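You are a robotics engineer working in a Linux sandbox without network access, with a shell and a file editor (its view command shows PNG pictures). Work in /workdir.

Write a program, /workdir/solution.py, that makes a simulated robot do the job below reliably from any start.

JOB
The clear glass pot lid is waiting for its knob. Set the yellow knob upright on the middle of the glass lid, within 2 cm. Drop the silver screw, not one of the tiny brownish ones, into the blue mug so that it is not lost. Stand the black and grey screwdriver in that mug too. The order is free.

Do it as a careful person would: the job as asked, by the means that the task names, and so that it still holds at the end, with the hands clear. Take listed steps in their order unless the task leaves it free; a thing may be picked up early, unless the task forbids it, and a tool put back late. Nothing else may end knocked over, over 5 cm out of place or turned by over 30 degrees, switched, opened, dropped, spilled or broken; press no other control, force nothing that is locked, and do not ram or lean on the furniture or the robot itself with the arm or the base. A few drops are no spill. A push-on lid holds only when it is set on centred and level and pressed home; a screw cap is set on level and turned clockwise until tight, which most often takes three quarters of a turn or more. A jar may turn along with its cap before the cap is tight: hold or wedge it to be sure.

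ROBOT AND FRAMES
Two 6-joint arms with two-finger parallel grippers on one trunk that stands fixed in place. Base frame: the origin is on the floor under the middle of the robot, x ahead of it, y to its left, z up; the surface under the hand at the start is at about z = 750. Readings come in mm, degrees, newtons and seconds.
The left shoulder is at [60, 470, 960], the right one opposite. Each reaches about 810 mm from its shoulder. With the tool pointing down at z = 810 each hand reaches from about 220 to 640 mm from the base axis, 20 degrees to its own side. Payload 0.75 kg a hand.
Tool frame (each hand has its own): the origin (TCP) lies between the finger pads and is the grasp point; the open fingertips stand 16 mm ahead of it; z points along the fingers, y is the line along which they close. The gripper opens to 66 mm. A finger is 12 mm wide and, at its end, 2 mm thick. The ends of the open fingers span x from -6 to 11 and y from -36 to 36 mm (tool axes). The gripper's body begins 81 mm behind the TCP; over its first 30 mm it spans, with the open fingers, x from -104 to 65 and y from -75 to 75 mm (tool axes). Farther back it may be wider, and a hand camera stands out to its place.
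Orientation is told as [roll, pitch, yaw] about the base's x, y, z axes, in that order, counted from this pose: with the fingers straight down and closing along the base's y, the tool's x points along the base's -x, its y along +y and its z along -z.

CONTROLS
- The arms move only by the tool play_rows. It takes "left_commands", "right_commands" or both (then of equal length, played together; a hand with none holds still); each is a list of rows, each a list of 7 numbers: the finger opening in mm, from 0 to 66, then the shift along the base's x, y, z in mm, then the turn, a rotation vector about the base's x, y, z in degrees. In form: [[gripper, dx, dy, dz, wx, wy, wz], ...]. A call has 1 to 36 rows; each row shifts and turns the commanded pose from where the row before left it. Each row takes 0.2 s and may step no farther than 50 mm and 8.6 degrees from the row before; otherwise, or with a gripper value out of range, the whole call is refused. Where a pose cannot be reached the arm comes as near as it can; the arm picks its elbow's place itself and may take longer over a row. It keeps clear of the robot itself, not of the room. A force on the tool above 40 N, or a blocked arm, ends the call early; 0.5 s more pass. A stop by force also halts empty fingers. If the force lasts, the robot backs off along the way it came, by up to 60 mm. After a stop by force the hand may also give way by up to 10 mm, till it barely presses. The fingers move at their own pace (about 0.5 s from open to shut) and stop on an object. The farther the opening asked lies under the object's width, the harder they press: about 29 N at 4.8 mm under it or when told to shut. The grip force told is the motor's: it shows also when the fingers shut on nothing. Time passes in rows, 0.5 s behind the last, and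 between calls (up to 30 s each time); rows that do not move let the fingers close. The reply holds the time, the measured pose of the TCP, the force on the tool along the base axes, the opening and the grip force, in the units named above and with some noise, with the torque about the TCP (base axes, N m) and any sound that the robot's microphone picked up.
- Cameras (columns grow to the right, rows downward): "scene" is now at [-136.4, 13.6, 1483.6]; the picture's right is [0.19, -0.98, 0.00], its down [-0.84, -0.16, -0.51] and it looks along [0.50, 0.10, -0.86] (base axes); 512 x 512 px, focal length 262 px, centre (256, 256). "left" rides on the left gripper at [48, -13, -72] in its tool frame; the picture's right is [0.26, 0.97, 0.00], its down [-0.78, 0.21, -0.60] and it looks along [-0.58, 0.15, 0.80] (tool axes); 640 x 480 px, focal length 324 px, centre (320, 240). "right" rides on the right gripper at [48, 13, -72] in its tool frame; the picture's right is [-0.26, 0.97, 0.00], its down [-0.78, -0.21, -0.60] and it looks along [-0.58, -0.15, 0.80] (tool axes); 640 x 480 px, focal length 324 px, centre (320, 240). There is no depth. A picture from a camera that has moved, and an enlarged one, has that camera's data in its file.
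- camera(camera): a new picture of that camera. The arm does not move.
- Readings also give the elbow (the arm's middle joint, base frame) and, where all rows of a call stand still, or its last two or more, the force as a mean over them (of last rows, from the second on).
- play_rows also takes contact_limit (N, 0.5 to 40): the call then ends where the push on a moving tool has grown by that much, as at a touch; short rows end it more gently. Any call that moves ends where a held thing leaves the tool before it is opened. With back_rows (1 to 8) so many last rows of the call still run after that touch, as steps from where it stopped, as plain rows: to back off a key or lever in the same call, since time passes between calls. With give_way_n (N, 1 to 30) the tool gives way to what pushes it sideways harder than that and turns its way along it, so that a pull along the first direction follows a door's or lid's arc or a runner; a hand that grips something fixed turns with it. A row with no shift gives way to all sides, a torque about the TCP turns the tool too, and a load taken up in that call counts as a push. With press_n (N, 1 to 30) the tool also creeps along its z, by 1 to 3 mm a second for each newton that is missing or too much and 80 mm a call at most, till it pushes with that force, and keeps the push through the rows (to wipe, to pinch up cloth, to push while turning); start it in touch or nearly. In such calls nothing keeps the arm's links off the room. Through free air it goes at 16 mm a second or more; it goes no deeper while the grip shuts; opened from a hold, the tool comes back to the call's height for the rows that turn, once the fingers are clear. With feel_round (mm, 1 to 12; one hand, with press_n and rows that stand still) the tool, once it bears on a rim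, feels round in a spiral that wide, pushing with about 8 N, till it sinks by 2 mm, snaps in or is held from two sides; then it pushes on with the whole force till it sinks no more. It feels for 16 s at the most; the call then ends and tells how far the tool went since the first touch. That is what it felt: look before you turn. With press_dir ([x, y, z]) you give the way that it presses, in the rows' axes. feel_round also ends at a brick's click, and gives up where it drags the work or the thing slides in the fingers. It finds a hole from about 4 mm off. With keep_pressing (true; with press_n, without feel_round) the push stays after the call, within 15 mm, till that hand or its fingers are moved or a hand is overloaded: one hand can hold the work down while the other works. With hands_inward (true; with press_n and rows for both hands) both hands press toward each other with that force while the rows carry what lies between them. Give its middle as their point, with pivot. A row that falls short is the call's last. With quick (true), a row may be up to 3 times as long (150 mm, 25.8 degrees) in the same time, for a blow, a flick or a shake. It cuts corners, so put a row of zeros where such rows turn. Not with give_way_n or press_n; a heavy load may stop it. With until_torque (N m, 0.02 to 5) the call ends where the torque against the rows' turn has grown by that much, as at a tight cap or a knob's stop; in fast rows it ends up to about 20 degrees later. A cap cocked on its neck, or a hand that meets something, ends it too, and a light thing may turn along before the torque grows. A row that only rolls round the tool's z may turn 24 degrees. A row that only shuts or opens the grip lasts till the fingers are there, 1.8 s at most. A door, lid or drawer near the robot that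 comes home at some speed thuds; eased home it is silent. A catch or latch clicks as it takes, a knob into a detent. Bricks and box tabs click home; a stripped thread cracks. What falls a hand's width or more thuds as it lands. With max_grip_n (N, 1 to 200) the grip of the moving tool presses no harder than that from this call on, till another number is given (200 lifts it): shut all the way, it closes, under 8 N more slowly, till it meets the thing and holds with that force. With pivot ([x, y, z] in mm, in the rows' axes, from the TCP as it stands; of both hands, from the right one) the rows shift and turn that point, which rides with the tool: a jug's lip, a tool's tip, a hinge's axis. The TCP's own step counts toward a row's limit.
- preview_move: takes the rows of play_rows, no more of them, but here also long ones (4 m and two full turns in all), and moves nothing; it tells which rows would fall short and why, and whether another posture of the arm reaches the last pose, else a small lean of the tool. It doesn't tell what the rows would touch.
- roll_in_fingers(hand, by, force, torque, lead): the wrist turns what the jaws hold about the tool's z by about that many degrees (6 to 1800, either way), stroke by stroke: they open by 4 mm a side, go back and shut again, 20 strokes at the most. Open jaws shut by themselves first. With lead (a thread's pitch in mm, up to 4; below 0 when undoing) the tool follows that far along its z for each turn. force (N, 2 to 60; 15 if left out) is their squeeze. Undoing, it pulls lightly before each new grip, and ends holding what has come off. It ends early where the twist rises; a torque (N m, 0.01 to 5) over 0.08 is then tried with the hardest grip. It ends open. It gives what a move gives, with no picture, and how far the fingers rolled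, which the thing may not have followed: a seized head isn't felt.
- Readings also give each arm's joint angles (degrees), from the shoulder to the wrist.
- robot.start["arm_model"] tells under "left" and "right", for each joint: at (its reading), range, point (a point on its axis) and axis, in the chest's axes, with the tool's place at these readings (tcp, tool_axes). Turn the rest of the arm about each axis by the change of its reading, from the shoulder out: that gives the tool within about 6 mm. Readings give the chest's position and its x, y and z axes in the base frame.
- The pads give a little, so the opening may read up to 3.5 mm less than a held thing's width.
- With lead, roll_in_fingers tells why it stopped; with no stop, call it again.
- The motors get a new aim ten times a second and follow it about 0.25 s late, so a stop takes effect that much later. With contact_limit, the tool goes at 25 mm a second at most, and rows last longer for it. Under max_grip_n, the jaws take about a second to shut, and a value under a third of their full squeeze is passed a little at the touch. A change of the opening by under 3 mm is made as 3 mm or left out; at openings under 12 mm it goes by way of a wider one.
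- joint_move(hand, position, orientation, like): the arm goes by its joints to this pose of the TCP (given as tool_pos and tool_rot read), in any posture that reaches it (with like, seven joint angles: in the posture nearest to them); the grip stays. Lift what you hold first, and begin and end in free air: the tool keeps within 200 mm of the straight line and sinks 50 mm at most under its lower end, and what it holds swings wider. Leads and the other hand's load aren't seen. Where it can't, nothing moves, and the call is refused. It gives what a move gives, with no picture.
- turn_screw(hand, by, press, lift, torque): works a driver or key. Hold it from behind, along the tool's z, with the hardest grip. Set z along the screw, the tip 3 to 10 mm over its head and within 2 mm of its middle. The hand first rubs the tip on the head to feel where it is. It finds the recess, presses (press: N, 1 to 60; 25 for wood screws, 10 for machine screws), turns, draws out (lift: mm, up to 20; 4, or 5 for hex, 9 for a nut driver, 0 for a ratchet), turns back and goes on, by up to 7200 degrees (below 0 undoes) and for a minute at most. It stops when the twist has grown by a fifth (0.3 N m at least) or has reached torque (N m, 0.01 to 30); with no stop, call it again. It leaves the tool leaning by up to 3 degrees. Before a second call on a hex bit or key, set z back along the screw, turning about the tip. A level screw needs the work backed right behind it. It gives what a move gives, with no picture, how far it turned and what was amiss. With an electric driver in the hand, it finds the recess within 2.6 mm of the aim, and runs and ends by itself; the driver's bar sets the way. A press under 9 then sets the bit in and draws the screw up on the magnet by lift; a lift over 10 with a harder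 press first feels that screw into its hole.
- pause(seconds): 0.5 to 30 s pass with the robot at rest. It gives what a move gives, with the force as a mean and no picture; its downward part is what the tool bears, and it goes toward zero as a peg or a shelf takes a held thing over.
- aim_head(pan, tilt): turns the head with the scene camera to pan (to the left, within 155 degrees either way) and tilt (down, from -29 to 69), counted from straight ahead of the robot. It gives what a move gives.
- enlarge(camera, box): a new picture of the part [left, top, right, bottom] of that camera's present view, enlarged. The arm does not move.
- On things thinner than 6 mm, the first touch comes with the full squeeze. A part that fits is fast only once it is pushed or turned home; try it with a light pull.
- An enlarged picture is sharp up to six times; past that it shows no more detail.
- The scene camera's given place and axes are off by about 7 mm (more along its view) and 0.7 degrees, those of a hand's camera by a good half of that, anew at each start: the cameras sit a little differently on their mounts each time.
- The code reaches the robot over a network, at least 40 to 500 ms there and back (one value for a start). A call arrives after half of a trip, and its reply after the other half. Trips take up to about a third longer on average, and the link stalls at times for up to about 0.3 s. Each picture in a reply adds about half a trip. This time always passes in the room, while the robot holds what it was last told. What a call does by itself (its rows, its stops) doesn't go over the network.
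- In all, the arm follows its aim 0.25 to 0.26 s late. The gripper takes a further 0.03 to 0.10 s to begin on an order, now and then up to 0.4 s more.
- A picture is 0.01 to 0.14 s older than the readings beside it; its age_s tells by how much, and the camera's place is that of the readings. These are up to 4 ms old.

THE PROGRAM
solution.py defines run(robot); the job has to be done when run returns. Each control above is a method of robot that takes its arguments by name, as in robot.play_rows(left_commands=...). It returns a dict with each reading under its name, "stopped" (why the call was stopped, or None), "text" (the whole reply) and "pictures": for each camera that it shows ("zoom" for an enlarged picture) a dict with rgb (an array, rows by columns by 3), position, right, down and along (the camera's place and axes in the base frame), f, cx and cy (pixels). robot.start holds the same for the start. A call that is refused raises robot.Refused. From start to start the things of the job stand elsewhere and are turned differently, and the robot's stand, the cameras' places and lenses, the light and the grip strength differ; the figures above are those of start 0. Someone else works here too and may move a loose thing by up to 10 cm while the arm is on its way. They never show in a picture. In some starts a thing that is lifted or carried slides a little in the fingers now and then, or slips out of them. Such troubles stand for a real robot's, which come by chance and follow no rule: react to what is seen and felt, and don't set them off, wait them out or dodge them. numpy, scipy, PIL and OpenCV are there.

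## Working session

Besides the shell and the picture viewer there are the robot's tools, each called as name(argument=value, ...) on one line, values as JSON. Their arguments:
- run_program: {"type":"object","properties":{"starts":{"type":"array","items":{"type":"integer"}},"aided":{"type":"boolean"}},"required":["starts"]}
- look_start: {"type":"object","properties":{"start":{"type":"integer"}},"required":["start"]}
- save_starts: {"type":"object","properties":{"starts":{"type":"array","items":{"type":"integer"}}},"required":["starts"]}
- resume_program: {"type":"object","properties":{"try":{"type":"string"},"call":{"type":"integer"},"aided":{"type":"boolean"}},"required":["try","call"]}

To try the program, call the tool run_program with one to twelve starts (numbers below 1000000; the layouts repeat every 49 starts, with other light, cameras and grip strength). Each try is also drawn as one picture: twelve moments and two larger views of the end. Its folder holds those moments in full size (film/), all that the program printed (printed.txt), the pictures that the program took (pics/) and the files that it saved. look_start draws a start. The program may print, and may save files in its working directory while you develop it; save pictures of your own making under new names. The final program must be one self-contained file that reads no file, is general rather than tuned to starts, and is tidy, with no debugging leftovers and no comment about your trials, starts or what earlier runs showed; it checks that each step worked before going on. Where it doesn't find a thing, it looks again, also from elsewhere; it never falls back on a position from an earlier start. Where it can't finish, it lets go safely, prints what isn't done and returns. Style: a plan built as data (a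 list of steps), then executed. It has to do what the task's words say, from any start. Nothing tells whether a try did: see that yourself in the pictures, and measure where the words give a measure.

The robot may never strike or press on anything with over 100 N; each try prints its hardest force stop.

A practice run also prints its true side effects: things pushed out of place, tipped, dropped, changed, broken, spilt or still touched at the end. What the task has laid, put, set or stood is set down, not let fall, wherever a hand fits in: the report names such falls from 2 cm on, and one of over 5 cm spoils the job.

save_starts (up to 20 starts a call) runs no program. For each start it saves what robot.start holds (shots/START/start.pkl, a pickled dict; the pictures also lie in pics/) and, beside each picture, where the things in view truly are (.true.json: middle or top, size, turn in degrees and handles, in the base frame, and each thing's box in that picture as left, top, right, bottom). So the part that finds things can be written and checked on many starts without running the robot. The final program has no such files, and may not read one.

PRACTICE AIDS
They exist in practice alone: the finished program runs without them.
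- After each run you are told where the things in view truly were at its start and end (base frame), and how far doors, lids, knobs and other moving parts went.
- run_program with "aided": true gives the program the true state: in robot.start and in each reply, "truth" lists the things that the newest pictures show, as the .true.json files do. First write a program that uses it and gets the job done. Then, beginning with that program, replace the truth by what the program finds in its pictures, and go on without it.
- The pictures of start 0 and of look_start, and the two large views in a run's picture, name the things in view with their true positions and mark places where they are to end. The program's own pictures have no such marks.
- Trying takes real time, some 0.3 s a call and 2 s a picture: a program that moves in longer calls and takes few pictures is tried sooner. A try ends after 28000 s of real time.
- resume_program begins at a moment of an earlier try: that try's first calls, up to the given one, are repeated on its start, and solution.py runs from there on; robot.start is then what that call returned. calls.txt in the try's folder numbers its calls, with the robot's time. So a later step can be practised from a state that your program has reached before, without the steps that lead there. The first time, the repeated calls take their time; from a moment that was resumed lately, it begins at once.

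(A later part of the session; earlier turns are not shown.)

```bash
cd /workdir && cat runs/024_start2/trace.txt | cut -c1-220 | head -150
```

```text
   [27] mount left [0. 0. 0.]
   [35] mount right [-2.1  3.6 -5.9]
   [42] find_lid [600.5 180.  752. ] ax [0. 0. 1.] s0.99 v1.00
   [42] find_knob [347. 211. 753.] ax [-0.9  0.4  0. ] s0.93 v1.00
   choose left 16.0 [-30  20   0]
   choose left 5.0 [350.7  20.    0. ]
   [46] find_knob [322. 203. 753.] ax [-0.9  0.5  0. ] s0.90 v1.00
   choose left 5.0 [345.9  20.    0. ]
   [49] find_knob [323. 202. 753.] ax [-0.9  0.5  0. ] s0.85 v1.00
   [51] find_knob [323. 203. 753.] ax [-0.9  0.4  0. ] s0.84 v1.00
      [53] true lid knob [334.0, 209.0, 762.0] yaw 159.0 tilt 0
      [53] MISS left [-2.8  2.1 -6.4] at [323.2 201.5 790.5] lead [0.2 1.  0.3 0.1 0.1 0.3] [-0.2 -1.2 -0.3 -0.1 -0.1 -0.4]
   [57] touch None [326.9 198.8 791.1] z/lag/F 791.1/3/0 790.7/4/4 790.5/6/5 791.1/1/-2
   [59] grip left 0 -> 0.0 at [327.5 197.9 794.9]
   pinch shift (tool axes) [ 0.5 -0.2 -0.4] width 0.0
Setback: the fingers missed the knob.
   [61] grip left 14 -> 14.1 at [328.2 197.5 795.4]
   [69] find_lid [600.5 180.  752. ] ax [0. 0. 1.] s0.99 v1.00
   [69] find_knob [352. 207. 753.] ax [-0.9  0.4  0. ] s0.93 v1.00
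   choose left 16.0 [-30  20   0]
   choose left 5.9 [320.1  15.    0. ]
   [73] find_knob [326. 205. 753.] ax [-0.9  0.5  0. ] s0.93 v1.00
   choose left 5.9 [316.8  15.    0. ]
   [76] find_knob [327. 203. 753.] ax [-0.9  0.5  0. ] s0.89 v1.00
   [78] find_knob [328. 203. 753.] ax [-0.9  0.5  0. ] s0.85 v1.00
   [89] touch None [330.3 199.2 776.6] z/lag/F 780.7/0/-3 779.3/1/-2 777.6/1/-1 776.4/2/-0 776.3/4/1 776.2/6/4 776.6/0/-1
      [91] true lid knob [333.0, 197.0, 762.0] yaw 142.0 tilt 0
   [91] grip left 0 -> 12.0 at [329.7 198.4 779.9]
   pinch shift (tool axes) [-1.2  0.1 -0.1] width 12.0
      [93] true lid knob [334.0, 196.0, 788.0] yaw 142.0 tilt 1
      [94] true lid knob [333.0, 197.0, 804.0] yaw 142.0 tilt 1
   choose left 1.0 [-30  20   0]
      [96] true lid knob [552.0, 208.0, 809.0] yaw 156.0 tilt 5
   [97] find_lid [576.5 178.5 752. ] ax [0. 0. 1.] s0.34 v0.38
   choose left 0.0 [-30  15   0]
      [99] true lid knob [534.0, 204.0, 809.0] yaw 156.0 tilt 1
   [100] find_lid [575.  175.5 752. ] ax [0. 0. 1.] s0.42 v0.47
      [101] true lid knob [581.0, 172.0, 812.0] yaw 156.0 tilt 1
      [102] true lid knob [583.0, 171.0, 797.0] yaw 156.0 tilt 1
      [105] true lid knob [584.0, 171.0, 791.0] yaw 156.0 tilt 1
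      [108] true lid knob [583.0, 171.0, 785.0] yaw 156.0 tilt 1
   [112] touch None [582.5 170.8 801.5] z/lag/F 807.3/2/0 805.7/2/1 803.0/2/-0 801.7/3/1 801.6/5/2 801.3/7/5 801.5/0/-2
   [113] grip left 32 -> 31.7 at [583.  170.4 801.6]
   [122] find_lid [600.5 180.  752. ] ax [0. 0. 1.] s0.99 v1.00
   [122] find_knob [599.5 168.  775. ] ax [-1.   0.3  0. ] s0.83 v1.00
   [122] find_mug [ 444. -208.  845.] ax [0. 0. 1.] s0.88 v1.00
   choose left None
   choose right 2.0 [30 14  0]
   [123] find_screw [334.  147.1 757. ] ax [0. 0. 1.] s66.43 v1.00
   choose left 0.0 [-45   0   0]
   choose right None
   [126] find_screw_closely [306.6 144.4 763.3] ax [-0. -0. -1.] s0.82 v1.00
   choose left 0.0 [-60   0   0]
   [129] find_screw_closely [308.4 145.4 763.3] ax [-0. -0. -1.] s0.75 v1.00
   [131] follow [309.2 145.7 763.3] ax [-0. -0. -1.] s0.78 [0.78, 0.53, 0.28]
   [133] follow [309.9 145.4 763.3] ax [-0. -0. -1.] s0.74 [1.52, 0.89, 0.61]
   [137] follow [310.2 145.2 763.3] ax [-0. -0. -1.] s0.76 [2.28, 1.24, 1.02]
   [147] touch None [313.6 141.6 766.6] z/lag/F 770.7/1/-2 768.2/1/-2 766.7/2/-3 766.7/4/2 766.5/6/5 766.5/8/11 766.6/0/-0
   [148] follow [310.4 145.2 763.3] ax [-0. -0. -1.] s0.79 [3.08, 1.61, 1.43]
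   straddle miss [-1.7  1.   0. ]
      [152] true silver screw [310.0, 142.0, 753.0] yaw 129.0 tilt 79
   [152] grip left 19 -> 18.8 at [310.7 144.  773. ]
   [159] touch None [311.1 143.8 766.5] z/lag/F 772.3/1/-2 769.8/1/-2 767.9/1/-2 766.6/2/0 766.4/4/4 766.4/6/8 766.5/0/-2
   [160] follow [309.4 155.4 763.3] ax [-0. -0. -1.] s0.32 [3.4, 1.85, 1.76]
   straddle miss [-0.2  9.   0. ]
   [169] touch None [309.7 150.7 766.3] z/lag/F 771.9/1/-1 768.6/-0/-1 767.4/1/-3 766.2/2/-1 766.2/4/4 766.2/6/9 766.3/0/-2
   [170] follow [307.9 162.7 763.3] ax [-0. -0. -1.] s0.35 [3.75, 2.1, 2.11]
   straddle miss [-0.3  9.4  0. ]
   [179] touch None [310.1 158.3 766.4] z/lag/F 770.8/2/-1 768.4/2/-0 766.4/2/-2 766.3/4/6 766.3/6/11 766.2/8/13 766.4/0/-3
   [180] follow [308.2 170.2 763.3] ax [-0. -0. -1.] s0.33 [4.08, 2.35, 2.46]
   straddle miss [-0.4  9.3  0. ]
   [190] touch None [309.1 165.3 766.5] z/lag/F 769.5/0/-2 767.2/0/-1 766.4/1/2 766.4/3/4 766.4/5/9 766.3/7/16 766.5/0/-1
   [191] follow [307.4 177.2 763.3] ax [-0. -0. -1.] s0.33 [4.41, 2.62, 2.82]
   straddle miss [-0.2  9.3  0. ]
   [201] touch None [309.3 172.7 766.3] z/lag/F 770.2/-0/-4 769.7/1/-1 767.5/1/-2 766.5/2/1 766.5/4/4 766.3/6/10 766.3/-0/-2
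   [202] follow [307.7 184.4 763.3] ax [-0. -0. -1.] s0.33 [4.74, 2.87, 3.17]
   straddle miss [-0.1  9.1  0. ]
Setback: the fingers would not settle around the screw.
   [211] find_mug [ 444. -208.  845.] ax [0. 0. 1.] s0.88 v1.00
   choose left None
   choose right 2.0 [30 14  0]
   [212] find_screw [321.9 141.2 757. ] ax [0. 0. 1.] s57.52 v1.00
   choose left 0.1 [-30   0   0]
   choose right None
   [215] find_screw_closely [296.1 134.8 753.8] ax [ 0.9  0.5 -0.2] s0.82 v1.00
   choose left 0.9 [30.  0.  0.]
   [218] find_screw_closely [304.3 126.5 753.8] ax [ 0.9  0.5 -0.2] s0.77 v1.00
   [220] follow [304.8 129.8 753.8] ax [ 0.9  0.3 -0.2] s0.79 [0.56, 0.56, 0.79]
   [222] follow [304.3 131.  753.8] ax [ 0.9  0.3 -0.2] s0.79 [1.04, 1.04, 1.58]
   [224] follow [304.8 130.3 753.8] ax [ 0.9  0.5 -0.2] s0.79 [1.5, 1.51, 2.37]
   [233] touch None [308.9 131.2 766.7] z/lag/F 771.4/1/-2 767.6/-1/-1 766.8/1/-1 766.8/3/1 766.7/5/6 766.6/7/13 766.7/0/2
   [234] follow [305.8 131.  753.8] ax [ 0.9  0.5 -0.2] s0.69 [1.87, 1.86, 3.06]
   straddle miss [-0.   1.6  0. ]
   [238] grip left 19 -> 19.0 at [307.9 133.5 772.9]
   [245] touch None [307.6 133.3 766.6] z/lag/F 771.0/0/-2 768.7/0/-1 766.7/0/-2 766.6/2/1 766.5/5/5 766.5/7/7 766.6/0/-4
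   [246] follow [306.  130.5 753.8] ax [ 0.9  0.5 -0.2] s0.67 [2.21, 2.28, 3.72]
   straddle miss [ 1.6 -0.9  0. ]
      [254] true silver screw [312.0, 140.0, 754.0] yaw 118.0 tilt 96
   [254] touch None [309.5 128.8 773.3] z/lag/F 773.5/2/2 773.3/4/3 773.3/6/8 773.0/8/12 773.3/0/2
   [255] follow [306.  126.  753.8] ax [ 0.8  0.6 -0.2] s0.60 [2.6, 2.73, 4.33]
   straddle miss [-0.5 -0.6  0. ]
      [256] true silver screw [312.0, 139.0, 755.0] yaw 111.0 tilt 107
      [257] true silver screw [318.0, 139.0, 753.0] yaw 124.0 tilt 79
   [257] grip left 0 -> 0.0 at [309.4 128.2 770. ]
   pinch shift (tool axes) [-0.9 -0.5  3.6] width 0.0
Setback: the fingers missed the screw.
   [259] grip left 14 -> 14.1 at [309.9 127.  769.8]
   [267] find_mug [ 444. -208.  845.] ax [0. 0. 1.] s0.88 v1.00
   choose left None
   choose right 2.0 [30 14  0]
   [268] find_screw [328.1 137.7 757. ] ax [0. 0. 1.] s61.39 v1.00
   choose left 0.1 [-30   0   0]
   choose right 39.7 [ 90  24 -14]
   [272] find_screw_closely [302.2 131.3 753.8] ax [ 0.9  0.5 -0.2] s0.84 v1.00
   choose left 1.2 [210.   0.   0.]
   [275] find_screw_closely [315.7 141.6 753.8] ax [ 0.9  0.5 -0.2] s0.83 v1.00
   [277] follow [313.7 142.3 753.8] ax [ 0.9  0.5 -0.2] s0.92 [0.48, 0.37, 0.92]
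   [279] follow [313.2 140.8 753.8] ax [ 0.9  0.5 -0.2] s0.89 [0.91, 0.78, 1.8]
   [281] follow [313.  140.8 753.8] ax [ 0.9  0.5 -0.2] s0.85 [1.34, 1.22, 2.65]
   [292] touch None [311.7 137.7 767. ] z/lag/F 769.6/0/-1 767.0/-0/-0 766.7/2/0 766.7/4/4 766.5/6/7 766.5/8/10 767.0/0/-1
   [293] follow [313.2 140.8 753.8] ax [ 0.9  0.5 -0.2] s0.63 [1.81, 1.59, 3.28]
   straddle miss [-0.6  2.   0. ]
   [296] grip left 19 -> 18.6 at [310.9 141.6 773.7]
   [304] touch None [311.9 139.6 766.5] z/lag/F 769.0/-0/-2 767.4/0/-3 766.6/2/-3 766.5/4/1 766.5/6/4 766.4/8/11 766.5/0/1
   [305] follow [312.2 142.3 753.8] ax [ 0.9  0.5 -0.2] s0.63 [2.26, 1.98, 3.91]
   straddle miss [-1.8  1.6  0. ]
   [314] touch None [310.7 140.5 766.3] z/lag/F 771.6/1/-2 769.0/1/-2 766.6/1/-2 766.6/3/1 766.6/5/6 766.2/7/12 766.3/0/0
   [315] follow [311.5 143.1 753.8] ax [ 0.9  0.5 -0.2] s0.66 [2.71, 2.41, 4.57]
   straddle miss [-1.4  1.5  0. ]
   [323] touch None [308.5 143.2 766.7] z/lag/F 770.2/1/-1 766.7/-0/-3 766.7/2/-1 766.6/4/4 766.6/6/8 766.7/0/-0
   [324] follow [310.5 145.8 753.8] ax [ 0.9  0.3 -0.2] s0.63 [3.31, 2.83, 5.2]
   straddle miss [-0.1  1.4  0. ]
      [326] true silver screw [315.0, 146.0, 754.0] yaw 100.0 tilt 77
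   [326] grip left 0 -> 7.0 at [309.4 142.5 766.5]
   pinch shift (tool axes) [-0.  -0.7 -0.2] width 7.0
      [328] true silver screw [315.0, 147.0, 780.0] yaw 100.0 tilt 77
      [329] true silver screw [315.0, 148.0, 807.0] yaw 100.0 tilt 77
   choose left 0.0 [-60   0   0]
      [331] true silver screw [278.0, 26.0, 805.0] yaw -170.0 tilt 77
      [332] true silver screw [279.0, 25.0, 785.0] yaw -170.0 tilt 77
      [333] true silver screw [278.0, 26.0, 767.0] yaw -170.0 tilt 77
      [335] true silver screw [278.0, 27.0, 762.0] yaw -170.0 tilt 77
      [336] true silver screw [279.0, 26.0, 759.0] yaw -170.0 tilt 77
   [343] touch None [281.6  18.  767. ] z/lag/F 770.3/-0/-2 767.9/-0/-1 766.9/1/0 766.7/3/3 766.7/5/3 766.9/8/7 767.0/0/-1
   [344] grip left 27 -> 27.2 at [281.7  17.9 767.2]
   [353] find_mug [ 444. -208.  845.] ax [0. 0. 1.] s0.88 v1.00
   choose left None
   choose right 2.0 [30 14  0]
   [354] find_screw [291.1  22.4 757. ] ax [0. 0. 1.] s56.17 v1.00
   choose left 0.0 [-60   0   0]
```

```bash
cd /workdir && cat src/g_steps.py src/h_plan.py
```

```text
# ---------------------------------------------------------------- the knob

KNOB_CARRY = TABLE + 72
KNOB_PINCH = 7.0       # height of the fingertips over the knob's foot
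KNOB_TILT = 10         # how far from level the knob may be as it is set down


def knob_foot(point, lid):
    """The height of what the knob stands on: the bench or the lid's dome."""
    return TABLE + (LID_TOP - TABLE) * max(0.0, 1 - (flat_distance(point, lid.point) / 80) ** 2)


def over_lid(job, arm, lid, room, pitches, held_pitch, slack):
    """How the hand can come down on the lid, leaning as nearly as it did when it took the knob."""
    pos = at_height(lid.point, LID_TOP + KNOB_PINCH + TIP)

    def cost(angles):
        return ((angles[1] - held_pitch) / 5) ** 2 + room.crowding(pos, tool_frame(*angles), 36)

    return chosen(job.choose(arm, pos, product(YAWS, pitches, [0]), cost, slack, KNOB_CARRY + 25), "lid")


def opening_for(knob, angles):
    """The fingers may close askew to the ridge, which then turns between them but needs more room."""
    return 30 + abs(wrapped(2 * (angles[0] - bearing(knob.axis)))) / 8


def knob_grasp(job, arm, knob, room, lid_pitch, slack):
    """A hold on the ridge that clears what is around, with about the lean that the lid needs."""
    point = knob.point + (KNOB_PINCH - 3) * UP

    def cost(angles):
        rot, opening = tool_frame(*angles), opening_for(knob, angles)
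        mismatch = max(lid_pitch - angles[1], 0) / 3
        crowding = room.crowding(pinching(point, rot), rot, opening + 6)
        return leaning(angles) + ((opening - 30) / 4) ** 2 + mismatch ** 2 + crowding

    yaws = [bearing(knob.axis) + turned + off for turned in (0, 180) for off in range(-45, 46, 15)]
    choices = product(yaws, range(lid_pitch - KNOB_TILT, lid_pitch + 21, 5), [-10, 0, 10])
    return chosen(job.choose(arm, point + TIP * UP, choices, cost, slack), "knob")


def pick_knob(job):
    lid, surveyed = job.locate(find_lid, "lid"), job.locate(find_knob, "knob")
    foot = knob_foot(job.picture.cast(surveyed.point, LID_TOP - 5), lid)
    surveyed.point = job.picture.cast(surveyed.point, foot + 3)
    room = job.room((surveyed.point, 45), (lid.point, 92))
    arm, finder = job.nearest_arm(lid.point), partial(find_knob, foot=foot)
    lid_pitch = over_lid(job, arm, lid, room, range(0, 41, 5), 0, SURVEYED)[1]
    arm.grip = WIDE
    angles = knob_grasp(job, arm, surveyed, room, lid_pitch, SURVEYED)
    knob = job.home_in(arm, finder, "knob", surveyed, angles, [TRAVEL])
    room.align(surveyed, knob)
    angles = knob_grasp(job, arm, knob, room, lid_pitch, SEEN)
    knob = job.home_in(arm, finder, "knob", knob, angles, [foot + 120, foot + 62])
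    rot, arm.grip = tool_frame(*angles), opening_for(knob, angles)
    pos = pinching(at_height(knob.point, foot + KNOB_PINCH + 15 * abs(rot[2, 1])), rot)
    arm.go(pos + 24 * UP, rot, within=2)
    arm.go(pos + 11 * UP, rot, pace=10, within=2)
    arm.touch_down(36)
    arm.go(arm.pos + 2.5 * UP, rot)
    job.take(arm, "knob", replace(knob, point=at_height(knob.point, foot)), lid, (6, 22), angles, KNOB_CARRY)


def set_knob(job):
    arm, surveyed, pitch = job.load.arm, job.load.target, job.load.angles[1]
    room, pitches = job.room((surveyed.point, 92)), range(pitch - KNOB_TILT, pitch + KNOB_TILT + 1, 5)
    finder, lid = partial(find_lid, scales=(0.98, 1.0, 1.02)), surveyed
    for slack in (SURVEYED, SEEN):
        angles = over_lid(job, arm, lid, room, pitches, pitch, slack)
        before, lid = lid, job.home_in(arm, finder, "lid", lid, angles, [KNOB_CARRY + 4], aside=-20)
        room.align(before, lid)
    rot = tool_frame(*angles)
    job.lay_down(at_height(lid.point, LID_TOP) - rot @ job.load.offset, rot)


def knob_is_set(job):
    lid = find_lid(job.picture, BENCH, BENCH_HALF)
    knob = lid and find_knob(job.picture, lid.point, 80, LID_TOP)
    return bool(knob) and knob.score > 0.6 and flat_distance(knob.point, lid.point) < 13


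# ---------------------------------------------------------------- the screw

SCREW_OPENING, SCREW_STRADDLE = 28.0, 19.0
SCREW_SQUEEZE = 7.5         # a hard pinch that is a little off can flick the screw away
SCREW_LOOK = TRAVEL - 15
RELAY_CARRY = TABLE + 70
INTO_MUG = MUG_TOP - 38     # height of the fingertips when the screw is let go


def over_mug(job, arm, mug, slack):
    """How the hand can dip into the mug. It leans, so that the screw lands on its side."""
    pos = at_height(mug.point, MUG_TOP - 10)
    return job.choose(arm, pos, product(YAWS, [14, 20, 26], [0]), leaning, slack, MUG_TOP + 90)


def screw_grasp(job, arm, screw, room, slack):
    """A lying screw is pinched across its axis, a standing one from any side."""
    lying = abs(screw.axis[2]) < 0.7
    yaws = [bearing(screw.axis) + turned + off for turned in (0, 180) for off in (-12, 0, 12)] if lying else YAWS
    point = at_height(screw.point, TABLE)

    def cost(angles):
        rot = tool_frame(*angles)
        askew = (wrapped(2 * (angles[0] - bearing(screw.axis))) / 24) ** 2 + abs(angles[2]) if lying else 0
        return leaning(angles) + askew + room.crowding(pinching(point, rot), rot, SCREW_OPENING)

    choices = product(yaws, [-20, -10, 0, 8, 16, 24], [-14, -7, 0, 7, 14])
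    return job.choose(arm, point + TIP * UP, choices, cost, slack)


def straddle_screw(job, arm, screw, follower, rot):
    """Stand the fingertips on the bench, close on either side of the screw's head.

    Each touch tells how high the bench lies by the arm's readings, and so what the picture means."""
    def astride(screw, rot, height):
        seat = PINCH[0] - 4 * rot[2, 0] * (abs(screw.axis[2]) < 0.7)
        return along_fingers(screw.point + 0.6 * screw.axis - seat * rot[:, 0], rot, height)

    def look(bench_error):
        picture = job.eyes.hand(arm)
        seen = follower(replace(picture, position=picture.position - bench_error * UP), screw.point)
        if not seen:
            raise Trouble("the screw is not between the fingers")
        return seen

    arm.go(astride(screw, rot, standing_height(rot, arm.grip)) + 22 * UP, rot, pace=12, within=2)
    screw = look(0)
    goal, hover = astride(screw, rot, standing_height(rot, arm.grip)), 10
    for opening, tolerance in zip([SCREW_OPENING] + 5 * [SCREW_STRADDLE], [0, 1.8, 2.0, 2.3, 2.6, 3.0]):
        arm.go(goal + hover * UP, rot, pace=10, within=1.5)
        if opening != arm.grip:
            arm.set_grip(opening)
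        arm.touch_down(36)
        bench_error = arm.pos[2] - standing_height(arm.rot, arm.width)
        screw = look(bench_error)
        miss = at_height(astride(screw, arm.rot, arm.pos[2] - bench_error) - arm.pos, 0)
        if np.linalg.norm(miss) < tolerance:
            return replace(screw, point=screw.point + bench_error * UP)
        goal, hover = at_height(goal, arm.pos[2]) + 0.8 * miss, 6
        arm.go(arm.pos + hover * UP, rot, pace=10)
    raise Trouble("the fingers would not settle around the screw")


def pinch_screw(job, arm, surveyed, angles, room, mug, carried_at):
    """Home in on the screw, feel for the bench around it, and pinch it by the head."""
    arm.grip = WIDE
    try:
        screw = job.home_in(arm, find_screw_closely, "screw", surveyed, angles, [SCREW_LOOK])
    except Gone:
        job.doubted_spots.append(surveyed.point)
        raise
    room.align(surveyed, screw)
    angles = chosen(screw_grasp(job, arm, screw, room, SEEN), "screw")
    rot, follower, arm.grip = tool_frame(*angles), ScrewFollower(), SCREW_OPENING
    screw = job.home_in(arm, find_screw_closely, "screw", screw, angles, [SCREW_LOOK], aside=15)
    screw = job.home_in(arm, follower, "screw", screw, angles, [TABLE + 95, TABLE + 55], aside=12)
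    screw = straddle_screw(job, arm, screw, follower, rot)
    arm.bear_down()
    job.take(arm, "screw", screw, mug, (1.5, 17), angles, carried_at, squeeze=SCREW_SQUEEZE)


def relay_spot(giver, taker, room):
    """A roomy place nearby, with a clear way there, that both hands reach with upright fingers."""
    def cost(spot):
        beside, above = room.clearance(spot + np.array([[0, 0, -TIP], [0, 0, 70]]))
        on_the_way = room.clearance(np.linspace(giver.pos, at_height(spot, RELAY_CARRY), 12))
        crowding = 4 * ramp(beside, 55, 15) ** 2 + 2 * ramp(above, 120, 50) ** 2 + ramp(on_the_way, 60, 20).sum()
        stretch = sum(ramp(flat_distance(spot, arm.chain.shoulder), limit, limit + 40) ** 2
                      for arm, limit in ((giver, 570), (taker, 535)))
        return crowding + 2 * stretch + flat_distance(spot, giver.pos) / 600

    return min((np.array([x, y, TABLE + TIP]) for x in range(240, 460, 20) for y in range(-100, 101, 20)), key=cost)


def relay_screw(job, giver, taker, room):
    """Lay the screw down where the other hand can take it."""
    spot = relay_spot(giver, taker, room)

    def cost(angles):
        return leaning(angles) + room.crowding(spot, tool_frame(*angles), 30)

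    rot = tool_frame(*chosen(job.choose(giver, spot, product(YAWS, [0, 8, 16], [0]), cost, 0), "other hand"))
    giver.travel(at_height(spot, RELAY_CARRY), rot)
    job.lay_down(spot + 2 * UP, rot)
    job.survey()


def pick_screw(job):
    """Take the screw with a hand that reaches the mug; the other hand brings it nearer if need be."""
    for _ in range(4):
        mug = job.locate(find_mug, "mug")
        takers = [arm for arm in job.arms if over_mug(job, arm, mug, SURVEYED)]
        if not takers:
            raise Trouble("the mug is out of reach")
        screw = job.locate(partial(find_screw, doubted=job.doubted_spots), "silver screw", find_screw_closely)
        room = job.room((screw.point, 14))
        grasps = {arm: grasp for arm in job.arms if (grasp := screw_grasp(job, arm, screw, room, SURVEYED))}
        if not grasps:
            job.doubted_spots.append(screw.point)
            continue
        arm = min(grasps, key=lambda arm: grasps[arm][0] + 25 * (arm not in takers))
        pinch_screw(job, arm, screw, grasps[arm][1], room, mug, SCREW_LOOK if arm in takers else RELAY_CARRY)
        if arm in takers:
            return
        relay_screw(job, arm, takers[0], room)
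    raise Trouble("the screw could not be brought within reach of the mug")


def drop_screw(job):
    arm, mug = job.load.arm, job.load.target
    for slack, height in ((SURVEYED, MUG_TOP + 90), (SEEN, MUG_TOP + 45)):
        angles = chosen(over_mug(job, arm, mug, slack), "mug")
        mug = job.home_in(arm, find_mug, "mug", mug, angles, [height])
    rot = tool_frame(*angles)
    along = rot[:, 2] / -rot[2, 2]
    outside = pinching(mug.point - 16 * along, rot)
    arm.go(outside, rot, within=3)
    arm.go(pinching(mug.point + (MUG_TOP - INTO_MUG) * along, rot), rot, pace=12)
    job.release(arm.width + 9)
    arm.go(outside, rot, pace=15)


def views_into(job, mug):
    """Pictures of the mug's floor from a hand, from one side after another, each with the mug as it shows there."""
    arm = job.nearest_arm(mug.point)
    arm.grip, azimuth = WIDE, bearing(mug.point - arm.chain.shoulder)
    for yaw in azimuth + np.array([0, 70, 140, -70, -140]):
        frames = [tool_frame(yaw, pitch) for pitch in (-15, -25, -35)]
        poses = [(at_height(mug.point - rot @ CAMERA, MUG_TOP + 50), rot) for rot in frames]
        pose = next((pose for pose in poses if arm.chain.posture(*pose) is not None), None)
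        if pose:
            arm.travel(*pose)
            picture = job.eyes.hand(arm)
            if seen := find_mug(picture, mug.point, 100):
                mug = seen
                yield picture, mug


def screw_is_in_mug(job):
    return any(speck_in_mug(*view) > 0.17 for view in views_into(job, job.locate(find_mug, "mug")))


# ---------------------------------------------------------------- the screwdriver

DRIVER_LEAN = 8.0
DRIVER_CARRY = TRAVEL + 20


def driver_grasp(job, arm, driver, room, slack):
    """The handle lies on the camera's side of the fingers, and they lean toward it where they can."""
    point = at_height(driver.point, TABLE + 3)

    def cost(angles):
        rot = tool_frame(*angles)
        askew = (angles[0] - bearing(driver.axis)) / 4
        return leaning(np.add(angles, [0, 20, 0])) + askew ** 2 + room.crowding(pinching(point, rot), rot, 30)

    choices = product(bearing(driver.axis) + np.array([-14, 0, 14]), range(-20, 11, 5), range(-30, 31, 10))
    return chosen(job.choose(arm, point + TIP * UP, choices, cost, slack), "screwdriver")


def pick_driver(job):
    mug, surveyed = job.locate(find_mug, "mug"), job.locate(find_driver, "screwdriver")
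    arm = job.nearest_arm(mug.point)
    room = job.room(*[(surveyed.point + along * surveyed.axis, 12) for along in range(-24, 80, 12)])
    arm.grip = WIDE
    angles = driver_grasp(job, arm, surveyed, room, SURVEYED)
    driver = job.home_in(arm, find_driver, "screwdriver", surveyed, angles, [TRAVEL])
    if driver.axis @ surveyed.axis < np.cos(np.radians(20)):
        raise Trouble("the screwdriver has been turned")
    room.align(surveyed, driver)
    angles = driver_grasp(job, arm, driver, room, SEEN)
    rot, arm.grip = tool_frame(*angles), 30
    driver = job.home_in(arm, find_driver, "screwdriver", driver, angles, [TABLE + 120, TABLE + 62])
    pos = along_fingers(driver.point - PINCH[0] * rot[:, 0], rot, standing_height(rot, arm.grip))
    arm.go(pos + 22 * UP, rot, within=3)
    arm.go(pos + 9 * UP, rot, pace=10, within=2)
    arm.touch_down(36)
    arm.bear_down()
    job.take(arm, "screwdriver", driver, mug, (1.5, 12), angles, DRIVER_CARRY)


def upright_frame(job, arm, hover):
    """The hand's yaw and frame that hold the screwdriver handle down, leaning a little away from the hand.

    The hand comes from the side: that keeps its wrist from straightening and the head camera's view free."""
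    azimuth, view = bearing(hover - arm.chain.shoulder), bearing(hover - job.picture.position)
    options = []
    for yaw in azimuth + np.arange(-60, 61, 10):
        rot = tool_frame(yaw, 90 - DRIVER_LEAN + job.load.angles[1])
        track = [arm.joints]
        for pos in (hover, at_height(hover, MUG_FLOOR + BUTT), hover - 80 * rot[:, 2]):
            leg = track and arm.chain.line(track[-1], pos, rot, 30)
            track = leg and track + leg
        if track and all(arm.chain.allows(joints) or joints[2] <= arm.joints[2] for joints in track):
            straightest = min(abs(joints[4]) for joints in track)
            cost = 8 * ramp(straightest, 35, 10) ** 2 + ((abs(wrapped(yaw - view)) - 80) / 25) ** 2
            options.append((cost + ((yaw - azimuth) / 60) ** 2, yaw, rot))
    if not options:
        raise Trouble("the hand cannot turn the screwdriver upright over the mug")
    return min(options)[1:]


def stand_driver(job):
    arm, mug, load = job.load.arm, job.load.target, job.load
    axis = tool_frame(*load.angles).T @ heading(load.angles[0])
    hover = at_height(mug.point, MUG_TOP + BUTT + 28)
    yaw, rot = upright_frame(job, arm, hover)
    wanted = turn(DRIVER_LEAN * heading(yaw + 90)) @ UP
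    arm.go(hover - rot @ load.offset + BUTT * at_height(wanted, 0), rot, pace=22)
    for _ in range(6):
        job.check_load()
        picture = job.eyes.head(mug.point + 75 * UP, 90)
        grip = arm.pos + arm.rot @ load.offset
        driver = find_held_driver(picture, job.picture, grip, arm.rot @ axis, arm.rot[:, 1])
        mug = find_mug(picture, mug.point, 150)
        if not driver or not mug:
            raise Trouble("the screwdriver and the mug are not both in view")
        butt = driver.point - BUTT * driver.axis
        miss = at_height(mug.point - 4 * heading(yaw), MUG_TOP + 28) - butt
        swing = np.degrees(np.cross(driver.axis, wanted) @ rot[:, 1])
        if flat_distance(miss, [0, 0]) < 5 and abs(swing) < 9:
            break
        righting = turn(swing * (abs(swing) >= 9) * rot[:, 1])
        held, rot = arm.pos - butt, righting @ rot
        arm.go(butt + miss + righting @ held, rot, within=2.5)
    else:
        raise Trouble("the screwdriver would not line up with the mug")
    resting = arm.pos + (MUG_FLOOR - butt[2]) * UP + at_height(miss, 0)
    arm.go(at_height(resting, arm.pos[2] - 45), rot, pace=10)
    arm.go(resting + 24 * UP, rot, pace=12, within=3)
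    job.check_load()
    arm.touch_down(56)
    job.release(36)
    arm.go(arm.pos - 60 * rot[:, 2], pace=10)
    arm.go(at_height(arm.pos - 30 * rot[:, 2], TABLE + 280))


def driver_stands(job):
    """The screwdriver is gone from the bench, and its handle fills the mug's mouth."""
    mug = find_mug(job.picture, BENCH, BENCH_HALF)
    return bool(mug) and detail_in_mouth(job.picture, mug) > 0.075 and not find_driver(job.picture, BENCH, BENCH_HALF)


# ---------------------------------------------------------------- the plan

@dataclass
class Step:
    goal: str
    pick: callable
    place: callable
    is_done: callable


KNOB_STEP = Step("the knob stands on the middle of the lid", pick_knob, set_knob, knob_is_set)
PLAN = [
    KNOB_STEP,
    Step("the silver screw is in the mug", pick_screw, drop_screw, screw_is_in_mug),
    Step("the screwdriver stands in the mug", pick_driver, stand_driver, driver_stands),
]
ATTEMPTS = 7


def carry_out(job, step):
    """Try a step until a fresh look shows that it is done."""
    picked = done = False
    for _ in range(ATTEMPTS):
        if done or not job.ready:
            break
        with job.allowing_setbacks():
            step.pick(job)
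            picked = True
            step.place(job)
        job.start_afresh()
        with job.allowing_setbacks():
            done = picked and job.ready and step.is_done(job)
        if job.ready and not all(arm.parked for arm in job.arms):
            job.start_afresh()
    return done


def run(robot):
    job = Job(robot)
    job.start_afresh()
    done = {step.goal: carry_out(job, step) for step in PLAN}
    if job.ready and not knob_is_set(job):
        done[KNOB_STEP.goal] = carry_out(job, KNOB_STEP)
    for goal, reached in done.items():
        print(("Done: " if reached else "NOT done: ") + goal)
```

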